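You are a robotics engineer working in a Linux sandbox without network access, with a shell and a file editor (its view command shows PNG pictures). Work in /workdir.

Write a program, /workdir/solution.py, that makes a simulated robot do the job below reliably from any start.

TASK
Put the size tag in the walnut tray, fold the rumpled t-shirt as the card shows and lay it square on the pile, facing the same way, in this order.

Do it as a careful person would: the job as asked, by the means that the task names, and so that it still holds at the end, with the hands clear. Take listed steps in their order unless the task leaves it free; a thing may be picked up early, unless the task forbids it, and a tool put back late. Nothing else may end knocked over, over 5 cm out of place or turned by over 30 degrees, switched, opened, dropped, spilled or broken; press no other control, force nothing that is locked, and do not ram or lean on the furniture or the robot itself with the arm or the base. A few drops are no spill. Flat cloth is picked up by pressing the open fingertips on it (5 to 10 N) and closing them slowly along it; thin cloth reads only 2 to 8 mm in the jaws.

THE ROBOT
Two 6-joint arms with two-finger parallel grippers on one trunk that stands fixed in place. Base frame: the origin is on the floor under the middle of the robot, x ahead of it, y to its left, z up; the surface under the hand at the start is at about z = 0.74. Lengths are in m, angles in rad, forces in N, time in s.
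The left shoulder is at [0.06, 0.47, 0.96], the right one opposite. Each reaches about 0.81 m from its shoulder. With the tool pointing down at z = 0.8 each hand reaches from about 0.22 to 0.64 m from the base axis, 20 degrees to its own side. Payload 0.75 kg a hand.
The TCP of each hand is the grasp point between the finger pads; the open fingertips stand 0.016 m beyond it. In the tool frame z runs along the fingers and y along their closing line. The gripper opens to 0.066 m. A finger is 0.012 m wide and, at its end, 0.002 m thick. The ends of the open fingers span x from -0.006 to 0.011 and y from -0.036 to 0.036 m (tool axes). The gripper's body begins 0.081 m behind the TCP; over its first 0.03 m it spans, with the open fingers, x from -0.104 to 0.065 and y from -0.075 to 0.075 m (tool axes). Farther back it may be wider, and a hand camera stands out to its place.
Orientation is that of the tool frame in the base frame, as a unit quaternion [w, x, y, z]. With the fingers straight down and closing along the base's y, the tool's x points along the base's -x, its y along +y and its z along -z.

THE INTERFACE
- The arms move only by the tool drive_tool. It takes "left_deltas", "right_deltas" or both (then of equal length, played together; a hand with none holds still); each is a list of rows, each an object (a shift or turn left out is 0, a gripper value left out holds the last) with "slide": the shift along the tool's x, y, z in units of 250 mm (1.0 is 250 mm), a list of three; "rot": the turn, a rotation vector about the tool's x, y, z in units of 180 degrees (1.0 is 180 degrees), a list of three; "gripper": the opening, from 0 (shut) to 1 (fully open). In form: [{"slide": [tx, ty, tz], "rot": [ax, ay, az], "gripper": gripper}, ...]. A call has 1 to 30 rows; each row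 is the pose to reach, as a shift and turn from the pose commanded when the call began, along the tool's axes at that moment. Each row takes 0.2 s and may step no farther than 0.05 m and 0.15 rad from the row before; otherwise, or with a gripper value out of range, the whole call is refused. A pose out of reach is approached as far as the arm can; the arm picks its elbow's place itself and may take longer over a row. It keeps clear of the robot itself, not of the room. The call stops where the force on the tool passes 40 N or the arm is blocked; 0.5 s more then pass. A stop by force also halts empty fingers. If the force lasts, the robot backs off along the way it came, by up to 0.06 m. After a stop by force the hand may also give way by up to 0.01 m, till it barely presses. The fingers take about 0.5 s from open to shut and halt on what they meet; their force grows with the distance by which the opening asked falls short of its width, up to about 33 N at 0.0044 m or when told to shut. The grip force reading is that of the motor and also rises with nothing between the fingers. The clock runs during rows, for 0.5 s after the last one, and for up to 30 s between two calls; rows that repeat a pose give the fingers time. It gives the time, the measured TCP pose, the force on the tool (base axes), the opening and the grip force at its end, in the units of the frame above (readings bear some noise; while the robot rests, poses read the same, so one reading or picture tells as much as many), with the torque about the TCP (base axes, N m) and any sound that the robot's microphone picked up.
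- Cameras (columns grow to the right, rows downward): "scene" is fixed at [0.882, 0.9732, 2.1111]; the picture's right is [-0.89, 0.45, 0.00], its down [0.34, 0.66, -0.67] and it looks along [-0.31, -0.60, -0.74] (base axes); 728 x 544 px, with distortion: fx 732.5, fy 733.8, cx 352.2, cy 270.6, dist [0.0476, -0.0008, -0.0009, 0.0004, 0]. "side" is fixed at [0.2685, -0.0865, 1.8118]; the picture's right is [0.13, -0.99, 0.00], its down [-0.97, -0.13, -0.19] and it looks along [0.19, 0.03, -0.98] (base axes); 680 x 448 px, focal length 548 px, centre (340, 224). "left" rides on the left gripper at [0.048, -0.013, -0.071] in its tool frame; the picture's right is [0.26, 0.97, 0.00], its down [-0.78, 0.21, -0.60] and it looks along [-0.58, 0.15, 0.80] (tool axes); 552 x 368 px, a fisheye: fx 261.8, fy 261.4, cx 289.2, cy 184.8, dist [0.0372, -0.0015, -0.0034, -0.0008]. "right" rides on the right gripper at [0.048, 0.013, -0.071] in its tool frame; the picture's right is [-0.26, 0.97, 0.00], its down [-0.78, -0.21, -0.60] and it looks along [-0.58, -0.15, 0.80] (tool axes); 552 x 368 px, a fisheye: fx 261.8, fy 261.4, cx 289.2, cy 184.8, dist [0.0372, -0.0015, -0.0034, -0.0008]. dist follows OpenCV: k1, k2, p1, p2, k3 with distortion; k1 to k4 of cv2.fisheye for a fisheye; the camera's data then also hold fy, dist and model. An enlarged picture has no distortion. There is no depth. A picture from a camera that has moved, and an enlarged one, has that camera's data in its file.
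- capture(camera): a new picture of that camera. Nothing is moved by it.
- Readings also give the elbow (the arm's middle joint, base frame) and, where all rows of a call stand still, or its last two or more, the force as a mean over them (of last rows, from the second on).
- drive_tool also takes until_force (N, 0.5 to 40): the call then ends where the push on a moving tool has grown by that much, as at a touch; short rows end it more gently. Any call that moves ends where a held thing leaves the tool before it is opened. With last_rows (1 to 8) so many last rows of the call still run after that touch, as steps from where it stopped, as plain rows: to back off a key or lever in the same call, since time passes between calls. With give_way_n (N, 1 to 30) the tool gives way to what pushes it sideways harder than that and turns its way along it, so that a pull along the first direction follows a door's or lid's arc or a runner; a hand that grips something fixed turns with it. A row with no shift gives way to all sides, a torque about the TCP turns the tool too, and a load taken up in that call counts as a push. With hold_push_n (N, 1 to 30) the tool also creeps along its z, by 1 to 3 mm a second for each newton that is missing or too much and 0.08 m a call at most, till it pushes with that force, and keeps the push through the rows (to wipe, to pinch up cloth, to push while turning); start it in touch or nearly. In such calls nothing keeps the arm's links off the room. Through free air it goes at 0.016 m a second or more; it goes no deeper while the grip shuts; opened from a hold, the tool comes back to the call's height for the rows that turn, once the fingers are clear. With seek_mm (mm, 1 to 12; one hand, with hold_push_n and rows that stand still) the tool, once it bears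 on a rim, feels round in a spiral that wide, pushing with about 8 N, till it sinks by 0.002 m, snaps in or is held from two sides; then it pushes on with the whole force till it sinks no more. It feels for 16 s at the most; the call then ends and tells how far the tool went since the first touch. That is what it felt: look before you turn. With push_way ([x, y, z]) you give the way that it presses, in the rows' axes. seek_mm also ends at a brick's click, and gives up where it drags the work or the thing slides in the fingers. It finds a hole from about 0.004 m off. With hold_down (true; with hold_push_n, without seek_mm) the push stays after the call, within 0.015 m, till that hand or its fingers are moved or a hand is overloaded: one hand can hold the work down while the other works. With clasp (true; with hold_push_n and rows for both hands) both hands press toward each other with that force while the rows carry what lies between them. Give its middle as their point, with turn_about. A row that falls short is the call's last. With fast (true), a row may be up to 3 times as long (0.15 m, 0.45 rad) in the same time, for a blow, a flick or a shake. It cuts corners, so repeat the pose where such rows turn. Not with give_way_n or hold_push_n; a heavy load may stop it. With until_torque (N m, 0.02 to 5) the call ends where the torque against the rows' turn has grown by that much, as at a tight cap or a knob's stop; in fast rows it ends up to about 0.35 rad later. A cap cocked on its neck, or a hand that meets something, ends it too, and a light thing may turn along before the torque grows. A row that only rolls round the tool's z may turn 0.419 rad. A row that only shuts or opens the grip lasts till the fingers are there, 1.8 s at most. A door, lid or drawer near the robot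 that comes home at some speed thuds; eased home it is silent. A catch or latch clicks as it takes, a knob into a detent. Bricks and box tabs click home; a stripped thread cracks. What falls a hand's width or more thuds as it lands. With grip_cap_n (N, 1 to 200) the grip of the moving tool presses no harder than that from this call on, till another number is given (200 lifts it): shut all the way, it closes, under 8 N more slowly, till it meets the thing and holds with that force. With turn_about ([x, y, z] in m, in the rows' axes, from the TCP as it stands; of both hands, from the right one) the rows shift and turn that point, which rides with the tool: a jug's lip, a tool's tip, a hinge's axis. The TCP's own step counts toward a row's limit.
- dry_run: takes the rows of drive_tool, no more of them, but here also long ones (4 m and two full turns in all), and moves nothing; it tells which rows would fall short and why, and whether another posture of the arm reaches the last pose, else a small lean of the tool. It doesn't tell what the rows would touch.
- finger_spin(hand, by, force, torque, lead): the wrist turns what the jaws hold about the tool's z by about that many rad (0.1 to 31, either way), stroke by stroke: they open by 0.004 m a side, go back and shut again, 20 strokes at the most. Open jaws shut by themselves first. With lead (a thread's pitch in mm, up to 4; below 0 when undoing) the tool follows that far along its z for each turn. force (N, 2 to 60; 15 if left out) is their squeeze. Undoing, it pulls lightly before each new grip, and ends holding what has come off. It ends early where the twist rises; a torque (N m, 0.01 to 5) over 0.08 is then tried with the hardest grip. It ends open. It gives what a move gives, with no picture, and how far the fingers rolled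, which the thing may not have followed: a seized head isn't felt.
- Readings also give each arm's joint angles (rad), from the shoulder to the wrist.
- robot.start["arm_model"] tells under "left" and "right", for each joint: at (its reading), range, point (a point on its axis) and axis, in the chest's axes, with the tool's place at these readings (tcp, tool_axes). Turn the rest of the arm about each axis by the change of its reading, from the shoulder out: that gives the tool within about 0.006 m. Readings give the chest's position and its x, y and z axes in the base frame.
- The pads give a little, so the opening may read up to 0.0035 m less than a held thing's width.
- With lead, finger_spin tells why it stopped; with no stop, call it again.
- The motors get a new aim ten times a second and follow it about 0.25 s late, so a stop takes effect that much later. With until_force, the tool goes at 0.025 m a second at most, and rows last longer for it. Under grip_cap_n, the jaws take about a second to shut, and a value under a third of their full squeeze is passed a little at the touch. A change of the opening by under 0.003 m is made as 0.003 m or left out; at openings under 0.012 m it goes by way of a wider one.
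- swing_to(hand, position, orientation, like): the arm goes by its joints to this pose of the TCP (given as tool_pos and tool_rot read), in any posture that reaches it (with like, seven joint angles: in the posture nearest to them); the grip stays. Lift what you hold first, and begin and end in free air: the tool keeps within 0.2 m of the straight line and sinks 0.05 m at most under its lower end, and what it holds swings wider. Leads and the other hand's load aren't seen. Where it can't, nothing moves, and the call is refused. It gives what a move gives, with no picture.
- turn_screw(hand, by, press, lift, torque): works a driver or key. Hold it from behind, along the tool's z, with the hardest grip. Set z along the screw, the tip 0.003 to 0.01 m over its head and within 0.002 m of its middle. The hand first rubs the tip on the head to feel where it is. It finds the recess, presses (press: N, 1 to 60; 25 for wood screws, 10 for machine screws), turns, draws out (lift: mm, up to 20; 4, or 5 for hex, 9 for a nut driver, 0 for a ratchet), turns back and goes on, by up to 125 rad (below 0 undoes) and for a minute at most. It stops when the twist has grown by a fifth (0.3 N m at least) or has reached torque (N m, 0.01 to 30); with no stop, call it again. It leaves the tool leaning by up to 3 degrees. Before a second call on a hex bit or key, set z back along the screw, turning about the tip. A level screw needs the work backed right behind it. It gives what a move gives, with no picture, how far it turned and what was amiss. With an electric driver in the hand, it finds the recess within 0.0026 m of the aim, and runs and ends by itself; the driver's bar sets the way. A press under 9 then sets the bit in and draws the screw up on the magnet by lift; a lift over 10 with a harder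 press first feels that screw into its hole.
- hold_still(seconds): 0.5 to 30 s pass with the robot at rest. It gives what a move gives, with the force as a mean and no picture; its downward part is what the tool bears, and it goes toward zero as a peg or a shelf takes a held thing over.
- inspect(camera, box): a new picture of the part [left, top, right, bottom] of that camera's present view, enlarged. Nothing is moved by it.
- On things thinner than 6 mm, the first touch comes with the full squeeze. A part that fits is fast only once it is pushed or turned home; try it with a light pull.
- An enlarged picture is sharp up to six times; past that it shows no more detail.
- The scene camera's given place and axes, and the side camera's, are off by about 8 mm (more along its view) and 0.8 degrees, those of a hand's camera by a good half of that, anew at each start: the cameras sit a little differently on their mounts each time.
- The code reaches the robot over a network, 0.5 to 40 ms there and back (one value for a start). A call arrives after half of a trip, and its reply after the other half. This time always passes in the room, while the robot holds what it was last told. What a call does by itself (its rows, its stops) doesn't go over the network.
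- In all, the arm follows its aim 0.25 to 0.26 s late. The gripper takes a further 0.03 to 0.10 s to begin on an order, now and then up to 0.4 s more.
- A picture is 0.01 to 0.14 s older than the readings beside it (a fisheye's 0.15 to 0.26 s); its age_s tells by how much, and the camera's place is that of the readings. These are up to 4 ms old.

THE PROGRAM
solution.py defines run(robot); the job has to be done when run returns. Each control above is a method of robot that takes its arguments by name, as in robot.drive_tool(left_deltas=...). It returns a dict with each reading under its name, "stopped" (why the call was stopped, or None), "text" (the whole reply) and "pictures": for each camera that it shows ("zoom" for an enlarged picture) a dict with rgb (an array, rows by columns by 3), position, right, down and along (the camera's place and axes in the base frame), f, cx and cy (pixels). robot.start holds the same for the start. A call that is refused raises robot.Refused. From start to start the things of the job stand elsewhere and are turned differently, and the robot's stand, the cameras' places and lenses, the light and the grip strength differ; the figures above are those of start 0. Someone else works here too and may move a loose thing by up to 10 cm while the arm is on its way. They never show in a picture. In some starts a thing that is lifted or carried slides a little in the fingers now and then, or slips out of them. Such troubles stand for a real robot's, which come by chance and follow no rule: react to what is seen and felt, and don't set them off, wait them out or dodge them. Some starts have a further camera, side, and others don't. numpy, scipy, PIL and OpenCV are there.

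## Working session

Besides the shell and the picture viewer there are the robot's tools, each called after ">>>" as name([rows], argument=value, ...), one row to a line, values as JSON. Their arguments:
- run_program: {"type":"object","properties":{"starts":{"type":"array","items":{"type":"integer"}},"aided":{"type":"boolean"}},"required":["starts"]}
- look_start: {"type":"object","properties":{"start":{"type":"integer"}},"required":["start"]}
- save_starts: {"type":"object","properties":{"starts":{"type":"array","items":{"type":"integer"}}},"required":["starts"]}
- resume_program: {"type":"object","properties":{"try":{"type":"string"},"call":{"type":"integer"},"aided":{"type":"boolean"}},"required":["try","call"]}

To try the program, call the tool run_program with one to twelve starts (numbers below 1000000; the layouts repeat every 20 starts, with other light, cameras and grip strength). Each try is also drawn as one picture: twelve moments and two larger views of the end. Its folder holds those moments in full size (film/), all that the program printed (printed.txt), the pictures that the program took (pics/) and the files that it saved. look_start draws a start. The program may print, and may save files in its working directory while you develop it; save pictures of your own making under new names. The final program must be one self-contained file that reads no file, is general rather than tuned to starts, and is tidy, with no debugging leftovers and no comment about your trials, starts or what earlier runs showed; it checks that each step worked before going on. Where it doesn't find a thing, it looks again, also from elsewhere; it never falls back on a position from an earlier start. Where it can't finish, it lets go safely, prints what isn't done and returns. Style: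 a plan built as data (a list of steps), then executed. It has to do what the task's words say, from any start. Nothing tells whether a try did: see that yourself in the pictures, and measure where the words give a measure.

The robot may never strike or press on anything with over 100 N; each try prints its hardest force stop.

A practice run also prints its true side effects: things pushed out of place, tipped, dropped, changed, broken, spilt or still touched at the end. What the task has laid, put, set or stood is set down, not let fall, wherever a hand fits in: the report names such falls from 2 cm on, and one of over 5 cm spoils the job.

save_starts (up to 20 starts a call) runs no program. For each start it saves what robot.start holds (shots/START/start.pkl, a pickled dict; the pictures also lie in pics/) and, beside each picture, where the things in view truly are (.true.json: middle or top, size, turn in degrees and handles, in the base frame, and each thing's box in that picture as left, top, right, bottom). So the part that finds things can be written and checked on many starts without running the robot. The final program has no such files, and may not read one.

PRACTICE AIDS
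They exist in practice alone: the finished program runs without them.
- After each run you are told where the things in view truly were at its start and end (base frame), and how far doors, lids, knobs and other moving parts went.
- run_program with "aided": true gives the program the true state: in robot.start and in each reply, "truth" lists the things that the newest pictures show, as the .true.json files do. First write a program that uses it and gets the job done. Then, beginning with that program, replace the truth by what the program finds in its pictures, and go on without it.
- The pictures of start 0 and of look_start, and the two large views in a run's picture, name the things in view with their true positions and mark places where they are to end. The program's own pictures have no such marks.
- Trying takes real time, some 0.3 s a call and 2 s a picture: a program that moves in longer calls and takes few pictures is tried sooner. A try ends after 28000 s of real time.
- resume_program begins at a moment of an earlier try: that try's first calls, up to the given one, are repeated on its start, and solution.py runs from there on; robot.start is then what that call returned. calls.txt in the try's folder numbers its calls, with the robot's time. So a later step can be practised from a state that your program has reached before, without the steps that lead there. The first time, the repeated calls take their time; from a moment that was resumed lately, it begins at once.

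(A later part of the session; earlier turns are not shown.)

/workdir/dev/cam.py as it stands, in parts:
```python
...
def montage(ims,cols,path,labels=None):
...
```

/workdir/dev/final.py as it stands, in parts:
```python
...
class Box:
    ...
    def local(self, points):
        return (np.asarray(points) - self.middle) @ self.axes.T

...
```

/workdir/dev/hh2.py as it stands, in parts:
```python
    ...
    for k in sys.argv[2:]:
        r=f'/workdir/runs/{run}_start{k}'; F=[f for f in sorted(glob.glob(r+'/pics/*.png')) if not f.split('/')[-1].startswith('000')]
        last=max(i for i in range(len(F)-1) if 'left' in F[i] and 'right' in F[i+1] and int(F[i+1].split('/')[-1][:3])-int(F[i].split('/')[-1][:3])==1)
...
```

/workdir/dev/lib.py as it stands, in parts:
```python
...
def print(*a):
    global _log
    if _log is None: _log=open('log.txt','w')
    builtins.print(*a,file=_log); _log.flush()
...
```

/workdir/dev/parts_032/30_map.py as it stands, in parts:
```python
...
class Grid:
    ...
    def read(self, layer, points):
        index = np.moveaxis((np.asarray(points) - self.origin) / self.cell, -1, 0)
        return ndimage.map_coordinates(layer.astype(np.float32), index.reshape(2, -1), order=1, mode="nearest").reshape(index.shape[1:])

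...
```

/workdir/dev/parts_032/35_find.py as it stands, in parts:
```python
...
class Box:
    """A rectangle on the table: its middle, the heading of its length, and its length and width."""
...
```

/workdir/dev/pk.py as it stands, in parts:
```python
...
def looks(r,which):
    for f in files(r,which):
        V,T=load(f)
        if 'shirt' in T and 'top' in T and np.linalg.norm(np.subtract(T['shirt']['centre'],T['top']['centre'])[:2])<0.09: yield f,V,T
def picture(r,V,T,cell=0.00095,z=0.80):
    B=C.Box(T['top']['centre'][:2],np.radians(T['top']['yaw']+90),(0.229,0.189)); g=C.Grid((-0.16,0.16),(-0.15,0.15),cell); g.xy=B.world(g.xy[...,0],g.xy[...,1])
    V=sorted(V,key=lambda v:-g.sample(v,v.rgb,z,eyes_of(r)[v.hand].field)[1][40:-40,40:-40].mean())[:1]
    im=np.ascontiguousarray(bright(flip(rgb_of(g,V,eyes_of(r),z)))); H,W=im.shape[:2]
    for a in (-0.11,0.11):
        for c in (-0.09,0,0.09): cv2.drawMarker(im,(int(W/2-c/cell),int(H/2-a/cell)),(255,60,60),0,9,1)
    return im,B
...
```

View /workdir/v/a.png

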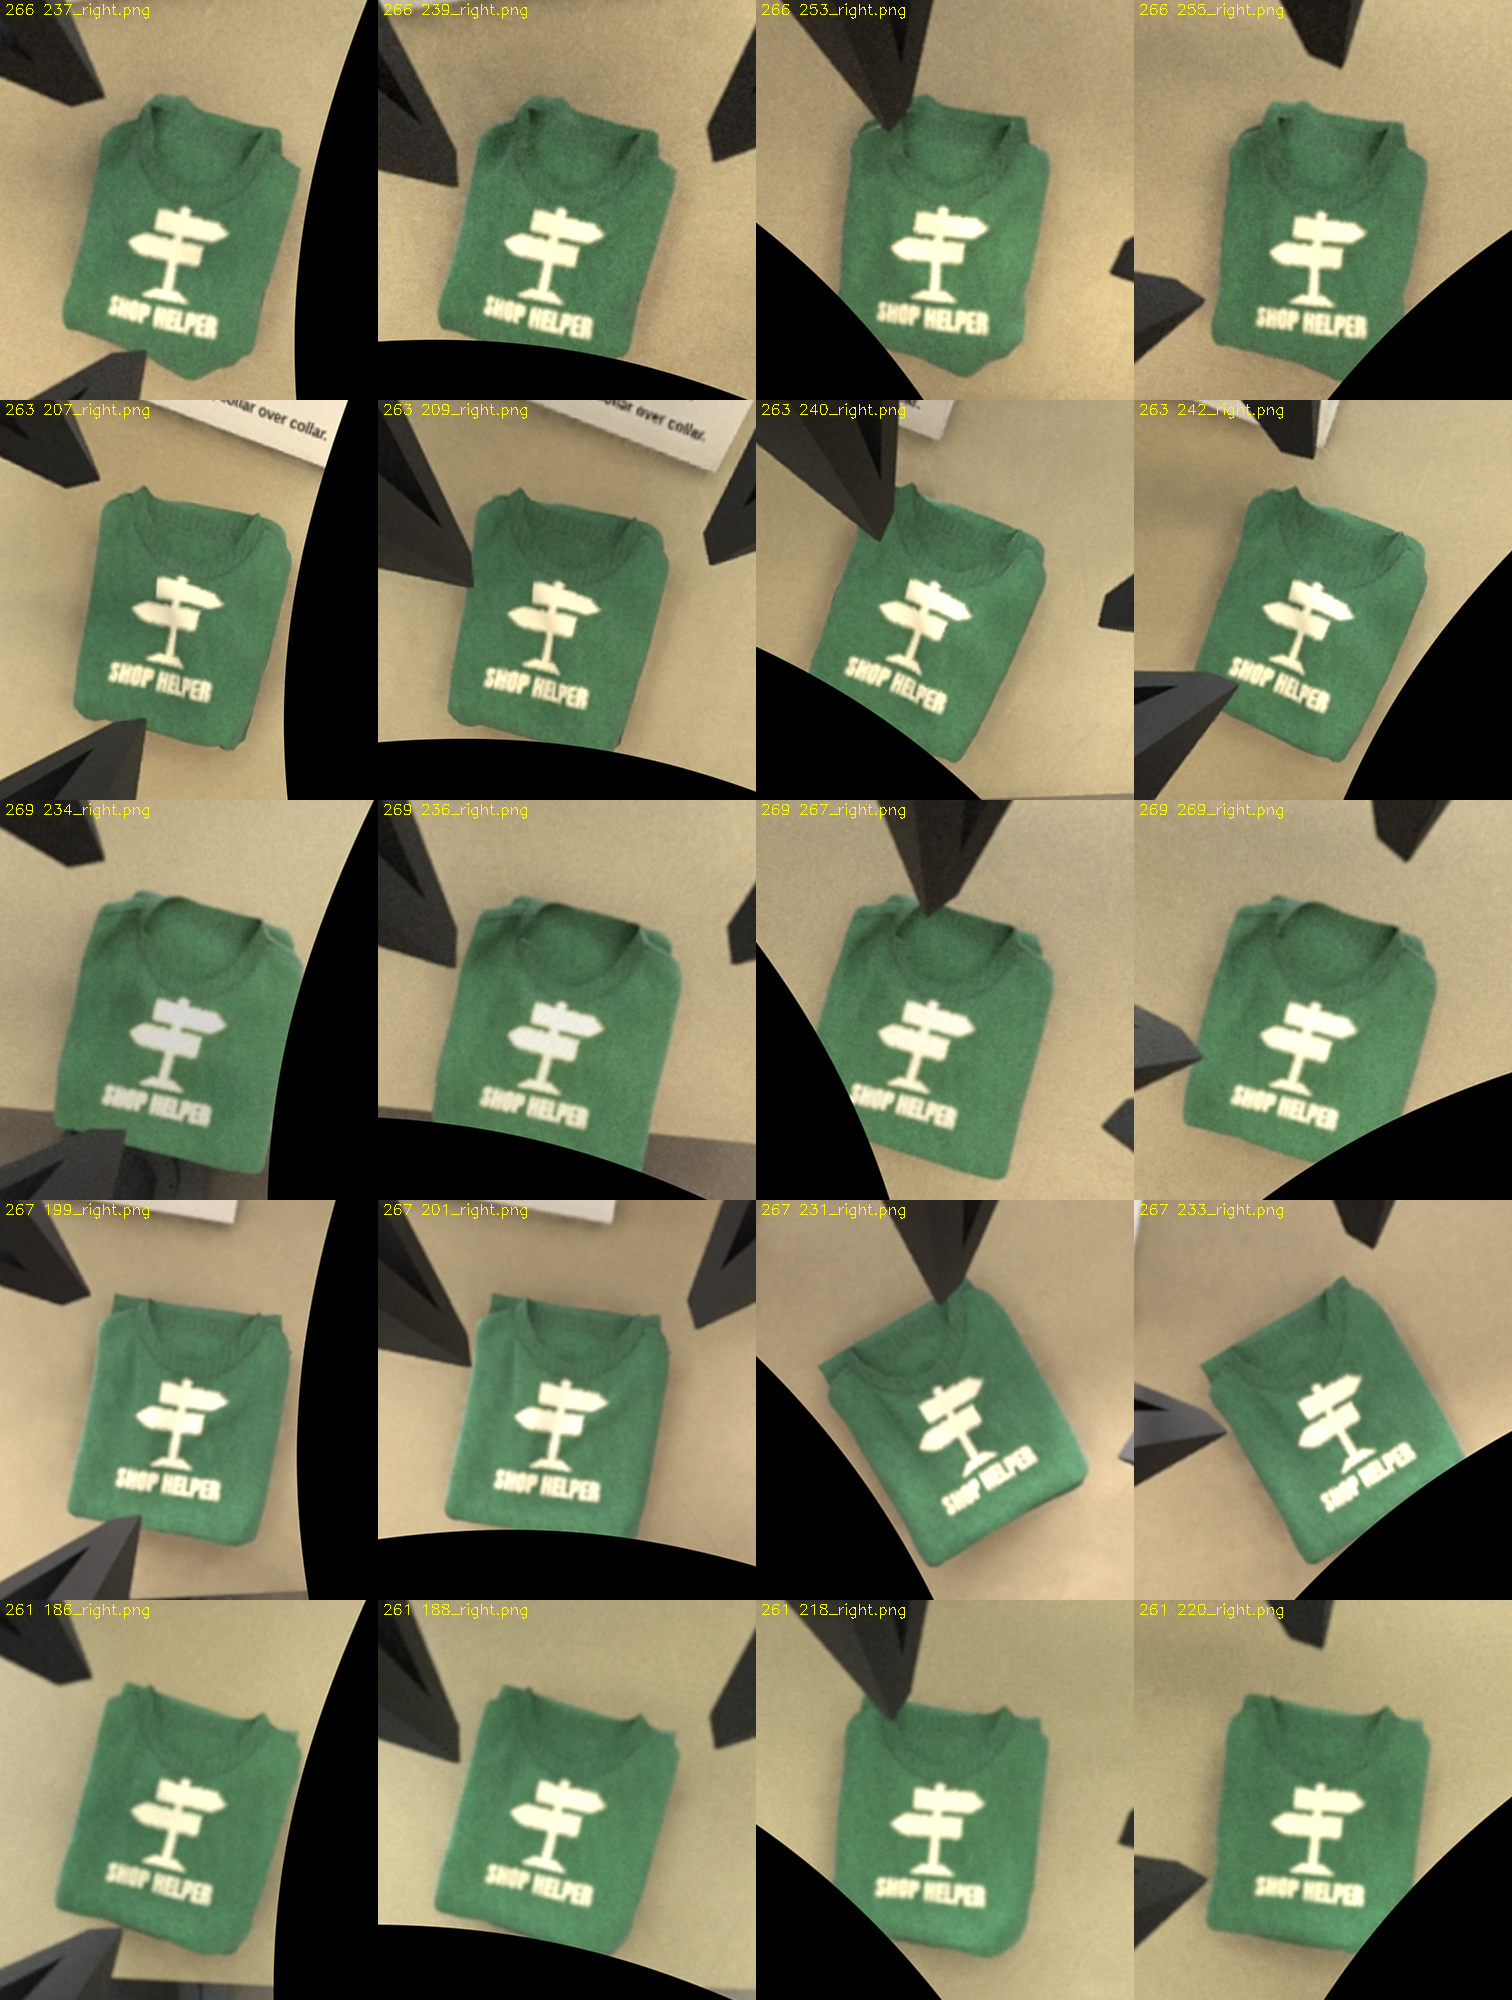

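View /workdir/v/b.png

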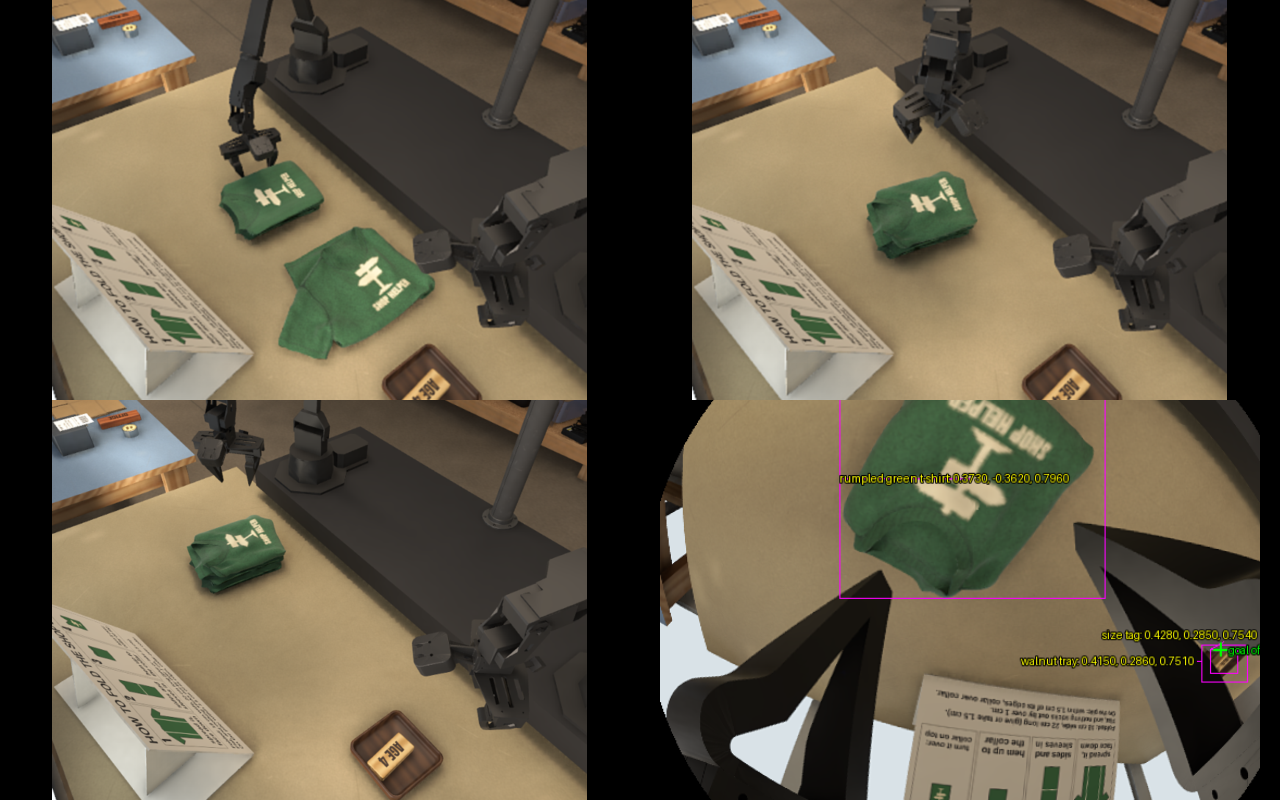

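```bash
cd /workdir/runs; grep -a -A12 "^step hem" 031_start246/log.txt | cut -c1-260 | head -30; cat > /workdir/dev/hd.py <<'E'
import glob,re
for r in sorted(glob.glob('/workdir/runs/0[23][0-9]_start*')):
    if r.split('/')[-1]<'027' : continue
    try: L=open(r+'/log.txt',errors='ignore').read().split('\n')
    except OSError: continue
    step=None; last={}; out=[]
    for l in L:
        if l.startswith('step '): step=l.split()[1]
        m=re.search(r'Shirt\(([\d.]+) ([\d.]+) Box.*?\(array\(\[(.*?)\]\), \[(.*?)\]',l)
        if m: last=(m[2],[float(x) for x in m[3].split(',')],m[4])
        if l.startswith('result spread') and last: sp=last
        if l.startswith('result hem') and last: out.append(f"hem {'ok' if 'True' in l else 'NO'} sp[{sp[0]} {sp[1][0]*1000:.0f}] {last[1][0]*1000:.0f} {last[1][1]:+.2f} {last[1][2]*1000:.0f} [{last[2]}]")
        if l.startswith('result side') and last: out.append(f"side {'ok' if 'True' in l else 'NO'} {last[1][0]*1000:.0f} {last[1][1]:+.2f}")
    print(r.split('/')[-1].replace('_start',' '),' | '.join(out))
E
python3 /workdir/dev/hd.py
```

```text
step hem 229.7
poses {'left': array([ 0.3856,  0.1414,  0.756 , -1.5899, -0.    , -0.    ]), 'right': array([ 0.3819, -0.1187,  0.756 ,  1.629 , -0.    ,  0.    ])}
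press {'left': (array([-0.0001,  0.0012,  0.0024]), 0.0044, [-5.5, 5.9, 15.2]), 'right': (array([ 0.0001, -0.0002,  0.0024]), 0.0044, [-2.1, -2.5, 11.4])}
pinch 240.7 {'left': (0.0024, array([ 0.0023, -0.0006,  0.0026])), 'right': (0.0032, array([0.0005, 0.0008, 0.0023]))}
carried 6 6 [0.0018, 0.0032] {'left': array([ 0.    ,  0.0002, -0.0101, -0.0021, -0.0122,  0.0258]), 'right': array([-0.0001,  0.0001, -0.0103,  0.0023, -0.0107, -0.0267])}
carried 7 7 [0.0021, 0.0035] {'left': array([-0.0053, -0.0022, -0.0003, -0.0032, -0.0097,  0.0056]), 'right': array([-0.004 ,  0.0025,  0.    ,  0.0054, -0.0063, -0.0024])}
see shirt Shirt(0.94 0.06 Box([ 0.334 -0.01 ], -177.5, [0. 0.]) (array([-0.1991,  0.0228,  0.0014]), [11, 16, 18, 19, 18])) v10_hem | truth own [[0.324, -0.162, 0.742], [0.357, 0.152, 0.745], [0.442, 0.166, 0.741], [0.406, -0.123, 0.751]] neck [0.333, -0.005, 
result hem True
step side 254.1
poses {'left': array([0.5132, 0.092 , 0.7562, 0.0055, 0.04  , 0.0002]), 'right': array([0.3602, 0.0862, 0.757 , 0.1674, 0.4338, 0.0733])}
press {'left': (array([ 0.0004, -0.0007,  0.004 ]), 0.006, [-8.9, 7.3, 12.9]), 'right': (array([0.0027, 0.0021, 0.0052]), 0.0072, [-3.8, -11.2, 12.3])}
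pinch 267.3 {'left': (0.0046, array([ 0.0022, -0.0023,  0.0042])), 'right': (0.0063, array([0.0031, 0.0037, 0.0053]))}
carried 6 6 [0.0042, 0.0053] {'left': array([-0.0015, -0.0008, -0.0105, -0.0009,  0.3934, -0.0553]), 'right': array([-0.0012,  0.002 , -0.0127,  0.003 ,  0.9376,  0.9419])}
027 160 hem ok sp[0.06 -423] -201 -0.01 2 [3, 11, 12, 8, -5] | side ok -217 -0.03
027 162 hem ok sp[0.05 -418] -208 +0.01 3 [4, 7, -14, -24, -36] | side ok -223 +0.09
027 164 hem ok sp[0.05 -410] -205 -0.02 1 [8, 8, -15, -21, -27] | side ok -210 +0.03
027 165 hem ok sp[0.04 -411] -205 +0.05 2 [6, 9, -2, -3, -4] | side ok -220 +0.02
027 168 hem ok sp[0.09 -418] -207 -0.01 1 [0, 1, -17, -24, -38] | side NO -227 -0.22 | hem NO sp[0.09 -414] -195 -0.64 27 [-14, -33, -75, -88, -101]
027 170 hem ok sp[0.09 -395] -194 -0.01 2 [29, 29, 22, 18, 16] | side ok -196 -0.02
027 171 hem ok sp[0.06 -421] -201 +0.07 1 [-3, 14, 22, 22, 22] | side ok -211 -0.01
027 172 hem ok sp[0.07 -412] -199 +0.01 1 [1, 6, 12, 13, 12] | side ok -204 +0.01
027 176 hem ok sp[0.12 -418] -206 +0.01 1 [5, 7, -8, -16, -24] | side ok -211 -0.02
027 177 hem ok sp[0.07 -418] -218 +0.08 2 [-8, -3, -25, -36, -45] | side NO -231 -0.04 | hem ok sp[0.11 -413] -222 +0.07 2 [-1, 8, -9, -17, -26] | side NO -234 -0.02
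027 178 hem ok sp[0.10 -401] -197 +0.04 0 [19, 26, 26, 22, 19] | side ok -200 +0.04
027 179 hem ok sp[0.03 -412] -206 +0.02 0 [-1, -1, -12, -17, -17] | side ok -226 -0.12
028 182 hem ok sp[0.05 -401] -205 +0.03 1 [-10, 0, -2, -3, -7] | side ok -206 +0.07
028 184 hem NO sp[0.08 -320] -320 -0.07 2 [-5, -3, -6, -13, -25] | hem NO sp[0.08 -320] -320 -0.07 2 [-5, -3, -6, -13, -25] | hem NO sp[0.08 -320] -320 -0.07 2 [-5, -3, -6, -13, -25] | side NO -320 -0.07 | hem ok sp[0.08 -378] -214 +0.06 2 [4, 7, 1, -1, -16] | side ok -226 -0.03
028 185 hem ok sp[0.06 -393] -204 +0.01 3 [-6, -2, 4, 6, 8] | side NO -233 -0.27 | hem ok sp[0.10 -399] -209 +0.02 2 [-8, -17, -37, -40, -44] | side NO -207 -0.08 | side ok -230 -0.13
028 187 hem ok sp[0.08 -396] -191 +0.03 2 [-1, 13, 1, -4, -10] | side ok -203 -0.02
028 188 hem NO sp[0.07 -354] -354 +0.04 1 [-7, -5, -13, -20, -29] | hem NO sp[0.07 -354] -354 +0.04 1 [-7, -5, -13, -20, -29] | hem NO sp[0.07 -354] -354 +0.04 1 [-7, -5, -13, -20, -29] | side NO -354 +0.04 | hem ok sp[0.07 -424] -202 +0.09 1 [15, 23, 31, 31, 32] | side ok -206 +0.04
028 189 hem ok sp[0.10 -411] -206 +0.00 3 [-20, -9, -23, -31, -32] | side NO -231 -0.34 | hem NO sp[0.17 -149] -149 -0.12 9 [8, 25, 99, 99, 95] | hem NO sp[0.17 -149] -149 -0.12 9 [8, 25, 99, 99, 95] | hem NO sp[0.17 -149] -149 -0.12 9 [8, 25, 99, 99, 95] | side NO -149 -0.12
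028 190 hem NO sp[0.23 -150] -150 -0.25 18 [23, 8, 99, 99, 74] | hem NO sp[0.10 -389] -383 -0.32 2 [-14, -9, -13, -26, -34] | hem NO sp[0.10 -383] -383 -0.32 2 [-14, -9, -13, -26, -34] | side NO -383 -0.32 | hem NO sp[0.10 -383] -383 -0.32 2 [-14, -9, -13, -26, -34] | side NO -383 -0.32 | hem NO sp[0.10 -383] -383 -0.32 2 [-14, -9, -13, -26, -34] | side NO -383 -0.32
028 193 hem ok sp[0.09 -389] -210 -0.01 0 [-4, 4, -1, -7, -13] | side ok -215 -0.05
028 195 hem NO sp[0.17 -138] -138 -0.10 26 [76, -6, -106, -126, -129] | hem NO sp[0.17 -138] -138 -0.10 26 [76, -6, -106, -126, -129] | hem ok sp[0.15 -391] -214 +0.02 2 [-14, -12, -12, -18, -24] | side ok -235 -0.19
028 197 hem ok sp[0.07 -394] -200 +0.06 2 [15, 15, 3, 0, -5] | side ok -209 -0.04
028 198 hem ok sp[0.08 -410] -203 +0.03 1 [-8, 2, -3, -6, -11] | side ok -208 +0.02
028 199 hem ok sp[0.05 -428] -204 +0.01 1 [12, 14, 16, 15, 12] | side ok -206 -0.02
029 200 hem ok sp[0.18 -341] -201 +0.06 2 [17, 24, 20, 18, 12] | side ok -206 +0.05
029 201 hem ok sp[0.05 -367] -198 +0.01 1 [19, 26, 21, 19, 18] | side ok -201 -0.02
029 202 hem ok sp[0.15 -333] -204 -0.05 1 [15, 14, 10, 11, 7] | side ok -205 -0.01
029 204 hem ok sp[0.04 -364] -195 -0.00 1 [38, 42, 40, 37, 37] | side ok -196 -0.01
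029 205 hem ok sp[0.09 -350] -209 -0.05 2 [6, 8, -1, -3, -9] | side ok -211 -0.07
029 208 hem ok sp[0.07 -370] -206 -0.01 1 [7, 10, 12, 11, 10] | side ok -206 -0.00
029 209 hem ok sp[0.08 -375] -194 +0.09 1 [26, 33, 39, 39, 40] | side NO -194 +0.09 | hem ok sp[0.05 -416] -202 +0.08 0 [5, 16, 20, 18, 18] | side ok -206 -0.01
029 210 hem ok sp[0.12 -348] -198 +0.00 2 [14, 22, 21, 19, 17] | side ok -203 -0.06
029 213 hem ok sp[0.09 -374] -203 -0.00 1 [6, 23, 6, -5, -16] | side ok -204 +0.04
029 216 hem ok sp[0.08 -418] -208 +0.01 1 [4, 0, 0, -1, 1] | side ok -215 -0.02
029 217 hem ok sp[0.02 -354] -208 -0.01 2 [2, 13, -4, -9, -10] | side ok -214 -0.05
029 219 hem ok sp[0.06 -415] -207 -0.03 1 [9, 17, 2, -3, -8] | side ok -215 -0.02
030 220 hem ok sp[0.06 -347] -200 +0.01 0 [12, 17, 15, 13, 12] | side ok -204 -0.07 | hem ok sp[0.05 -425] -195 +0.05 2 [21, 28, 23, 19, 15] | side ok -203 +0.01
030 221 hem ok sp[0.07 -417] -204 +0.01 2 [8, 15, 17, 15, 14] | side ok -210 +0.02 | hem ok sp[0.08 -397] -194 -0.00 1 [26, 32, 33, 33, 32] | side ok -194 +0.00
030 223 hem ok sp[0.08 -366] -205 -0.01 2 [16, 12, 0, 2, 1] | side ok -204 -0.01
030 226 hem ok sp[0.05 -364] -200 +0.01 1 [12, 23, 23, 21, 20] | side ok -202 -0.00 | hem NO sp[0.04 -201] -201 -0.02 2 [19, 25, 26, 24, 23] | hem NO sp[0.04 -201] -201 -0.02 2 [19, 25, 26, 24, 23] | hem NO sp[0.04 -201] -201 -0.02 2 [19, 25, 26, 24, 23] | hem NO sp[0.04 -201] -201 -0.02 2 [19, 25, 26, 24, 23] | side NO -201 -0.02 | hem NO sp[0.04 -201] -201 -0.02 2 [19, 25, 26, 24, 23] | side NO -201 -0.02 | hem NO sp[0.04 -201] -201 -0.02 2 [19, 25, 26, 24, 23] | side NO -201 -0.02 | hem NO sp[0.04 -201] -201 -0.02 2 [19, 25, 26, 24, 23] | side NO -201 -0.02 | hem NO sp[0.04 -201] -201 -0.02 2 [19, 25, 26, 24, 23] | side NO -201 -0.02
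030 227 hem ok sp[0.16 -358] -201 +0.11 2 [7, 23, 32, 32, 33] | side ok -208 +0.05 | hem NO sp[0.04 -208] -208 +0.05 2 [2, 18, 19, 17, 17] | hem NO sp[0.04 -208] -208 +0.05 2 [2, 18, 19, 17, 17] | hem NO sp[0.04 -208] -208 +0.05 2 [2, 18, 19, 17, 17] | hem NO sp[0.04 -208] -208 +0.05 2 [2, 18, 19, 17, 17] | side NO -208 +0.05 | hem NO sp[0.04 -208] -208 +0.05 2 [2, 18, 19, 17, 17] | side NO -208 +0.05 | hem NO sp[0.04 -208] -208 +0.05 2 [2, 18, 19, 17, 17] | side NO -208 +0.05 | hem NO sp[0.04 -208] -208 +0.05 2 [2, 18, 19, 17, 17] | side NO -208 +0.05 | hem NO sp[0.04 -208] -208 +0.05 2 [2, 18, 19, 17, 17] | side NO -208 +0.05
030 229 hem ok sp[0.04 -370] -196 -0.03 2 [24, 25, 24, 21, 19] | side ok -197 -0.03
030 230 hem ok sp[0.05 -346] -208 -0.02 2 [1, 2, -7, -16, -28] | side ok -217 -0.05
030 231 hem ok sp[0.10 -323] -201 +0.02 1 [15, 19, 21, 18, 18] | side ok -206 +0.04 | hem NO sp[0.06 -207] -207 +0.02 2 [-6, -3, 19, 17, 15] | hem NO sp[0.06 -207] -207 +0.02 2 [-6, -3, 19, 17, 15] | hem NO sp[0.06 -207] -207 +0.02 2 [-6, -3, 19, 17, 15] | hem NO sp[0.06 -207] -207 +0.02 2 [-6, -3, 19, 17, 15] | side NO -207 +0.02 | hem NO sp[0.06 -207] -207 +0.02 2 [-6, -3, 19, 17, 15] | side NO -207 +0.02 | hem NO sp[0.06 -207] -207 +0.02 2 [-6, -3, 19, 17, 15] | side NO -207 +0.02 | hem NO sp[0.06 -207] -207 +0.02 2 [-6, -3, 19, 17, 15] | side NO -207 +0.02 | hem NO sp[0.06 -207] -207 +0.02 2 [-6, -3, 19, 17, 15] | side NO -207 +0.02
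030 232 hem ok sp[0.06 -352] -206 -0.03 2 [-1, 8, -5, -17, -28] | side ok -214 -0.08 | hem NO sp[0.13 -264] -264 +0.34 19 [2, 3, 2, -5, -9] | hem NO sp[0.13 -264] -264 +0.34 19 [2, 3, 2, -5, -9] | hem NO sp[0.13 -264] -264 +0.34 19 [2, 3, 2, -5, -9] | hem NO sp[0.13 -264] -264 +0.34 19 [2, 3, 2, -5, -9] | side NO -264 +0.34 | hem NO sp[0.13 -264] -264 +0.34 19 [2, 3, 2, -5, -9] | side NO -264 +0.34 | hem NO sp[0.13 -264] -264 +0.34 19 [2, 3, 2, -5, -9] | side NO -264 +0.34 | hem NO sp[0.13 -264] -264 +0.34 19 [2, 3, 2, -5, -9] | side NO -264 +0.34 | hem NO sp[0.13 -264] -264 +0.34 19 [2, 3, 2, -5, -9] | side NO -264 +0.34
030 234 hem NO sp[0.03 -357] -346 +0.32 2 [-5, -5, -25, -36, -58] | hem ok sp[0.04 -417] -198 +0.01 1 [23, 26, 25, 24, 23] | side NO -198 +0.01 | hem ok sp[0.05 -423] -193 +0.03 1 [35, 39, 40, 39, 37] | side ok -192 +0.08
030 235 hem NO sp[0.24 -362] -362 -0.31 33 [-81, -4, -41, -67, -91] | hem NO sp[0.31 -400] -188 -0.11 17 [-20, -19, -38, -51, -66] | hem NO sp[0.09 -369] -369 -1.29 63 [-42, -44, -34, -49, -77] | hem NO sp[0.09 -369] -369 -1.29 63 [-42, -44, -34, -49, -77] | side NO -369 -1.29 | hem ok sp[0.23 -383] -203 +0.05 7 [-4, -1, -13, -18, -23] | side ok -214 +0.03
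030 238 hem ok sp[0.09 -351] -203 -0.07 2 [18, 12, -1, -9, -21] | side NO -203 -0.07 | hem NO sp[0.05 -203] -203 -0.07 2 [18, 12, -1, -9, -21] | hem NO sp[0.23 -290] -276 -1.94 70 [-35, -31, -36, -48, -61] | hem NO sp[0.20 -276] -276 -1.94 70 [-35, -31, -36, -48, -61] | hem NO sp[0.20 -276] -276 -1.94 70 [-35, -31, -36, -48, -61] | side NO -276 -1.94 | hem NO sp[0.20 -276] -276 -1.94 70 [-35, -31, -36, -48, -61] | side NO -276 -1.94 | hem NO sp[0.20 -276] -276 -1.94 70 [-35, -31, -36, -48, -61] | side NO -276 -1.94 | hem NO sp[0.20 -276] -276 -1.94 70 [-35, -31, -36, -48, -61] | side NO -276 -1.94 | hem NO sp[0.20 -276] -276 -1.94 70 [-35, -31, -36, -48, -61] | side NO -276 -1.94
031 240 hem ok sp[0.06 -360] -204 +0.01 1 [13, 15, 15, 13, 11] | side ok -207 -0.01 | hem ok sp[0.07 -381] -199 -0.00 1 [13, 26, 30, 28, 26] | side ok -207 -0.03
031 241 hem ok sp[0.05 -374] -198 +0.02 2 [18, 24, 20, 17, 18] | side ok -203 -0.02
031 242 hem ok sp[0.03 -418] -209 +0.09 2 [-7, 2, 13, 14, 15] | side ok -215 +0.07
031 244 hem ok sp[0.06 -329] -193 +0.05 2 [13, 25, 30, 31, 29] | side NO -193 +0.05 | hem ok sp[0.09 -401] -196 -0.02 1 [24, 25, 23, 21, 19] | side ok -202 -0.04
031 246 hem ok sp[0.07 -425] -199 +0.02 1 [11, 16, 18, 19, 18] | side ok -204 -0.04
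031 247 hem ok sp[0.10 -363] -199 -0.01 2 [6, 9, 12, 13, 12] | side ok -198 +0.05 | hem ok sp[0.09 -408] -204 +0.02 2 [7, 10, 6, 6, 3] | side ok -204 -0.03
031 249 hem ok sp[0.04 -424] -202 +0.03 2 [15, 23, 24, 19, 11] | side ok -211 +0.05
031 251 hem ok sp[0.05 -343] -220 +0.16 2 [0, 2, -12, -17, -37] | side NO -236 -0.01 | hem ok sp[0.02 -421] -207 +0.04 1 [-7, -5, -8, -9, -13] | side ok -224 -0.14
031 252 hem ok sp[0.04 -407] -200 +0.05 1 [11, 18, 23, 9, -9] | side ok -209 +0.02
031 255 hem NO sp[0.06 -352] -352 +0.05 2 [-11, -10, -48, -53, -58] | hem ok sp[0.07 -387] -206 +0.10 1 [-2, 8, 16, 15, 15] | side NO -213 +0.00
031 257 hem ok sp[0.06 -427] -194 +0.01 2 [23, 30, 30, 30, 30] | side ok -203 +0.02
031 258 hem ok sp[0.05 -350] -202 -0.02 1 [17, 17, 12, 10, 5] | side NO -202 -0.02 | hem ok sp[0.07 -410] -205 +0.06 1 [-1, 11, 17, 18, 18] | side ok -197 +0.09
```

```bash
cd /workdir/dev; cat > pk3.py <<'E'
from pk import *
ims=[];lab=[]
for a in sys.argv[1:]:
    run,k,note=a.split(':'); r=f'{run}_start{k}'
    try:
        L=list(looks(r,['square'])) or list(looks(r,['lay'])) or list(looks(r,['pile']))
        f,V,T=L[0]; im,B=picture(r,V,T); ims.append(im); n=B.local(T['shirt']['neck'][:2]); lab.append(f"{k} fold {note} n{n[0]*1000:.0f},{n[1]*1000:.0f}")
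    except Exception as e: print(a,repr(e)[:80])
montage(ims,5,'/workdir/v/a.png',lab)
E
time python3 pk3.py 028:187:191/203 027:170:194/196 029:204:195/196 030:229:196/197 027:178:197/200 029:201:198/201 029:210:198/203 029:200:201/206 029:209:202/206 029:213:203/204 029:202:204/205 029:208:206/206 029:219:207/215 029:216:208/215 029:217:208/214 030:230:208/217 029:205:209/211 028:193:210/215 027:162:208/223 027:179:206/226 028:184:214/226 028:195:214/235; grep -n "doubled\|hem_folded\|side_folded\|HALFWAY\|scene.laid\|self.laid" final.py
```

```text
028:195:214/235 IndexError('list index out of range')
933:        self.tag_set_down, self.laid, self.homes = False, False, {}
1300:    shirt = Box.about(scene.shirt.outline) if scene.shirt and not scene.laid else None
1369:HALFWAY, FIRST_SIDE, SECOND_SIDE = -0.204, -0.095, 0.094
1470:    return shirt.covers(HALFWAY, vec(-0.135, 0.135)) and shirt.distortion < 0.25 and place + 0.13 * abs(slope) < -0.308
1479:    """Lifts the shirt along its waist and lays it down doubled, the hem under the collar."""
1483:    pinch(body, {h: Spot(frame.world(HALFWAY + 0.0045 * s, 0.13 * s), frame.angle + np.pi / 2, 0.002) for h, s in sides.items()}, 0.42)
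1489:def doubled(shirt, longest=0.226):
1496:def hem_folded(scene):
1498:    return doubled(scene.shirt)
1524:def side_folded(scene):
1527:    return doubled(shirt, 0.236) and shirt.covers(-0.11, vec(-0.07, 0.12)) and abs(wrap(shirt.frame.angle + np.pi / 2)) < 0.7
1540:    scene.laid = True
1546:    packet = scene.laid and scene.on_pile(scene.close_up(pile.middle, PACKET_TOP), PACKET_TOP, 0.08)
1562:    return side_folded(scene) and pile_fetched(scene)
1583:    Step("hem", "fold the hem to the collar", fold_hem, hem_folded, 4, lambda scene: flat(scene.shirt), ("spread", "pile")),
1584:    Step("side", "fold one side and sleeve in", fold_side, side_folded, 4, lambda scene: doubled(scene.shirt), ("spread", "pile")),
1586:    Step("lay", "fold the other side in and lay the shirt on the pile", lay_on_pile, lambda scene: scene.laid, 3, ready_to_lay, ("room", "pile")),
real	0m4.508s
user	0m4.163s
sys	0m0.625s
```

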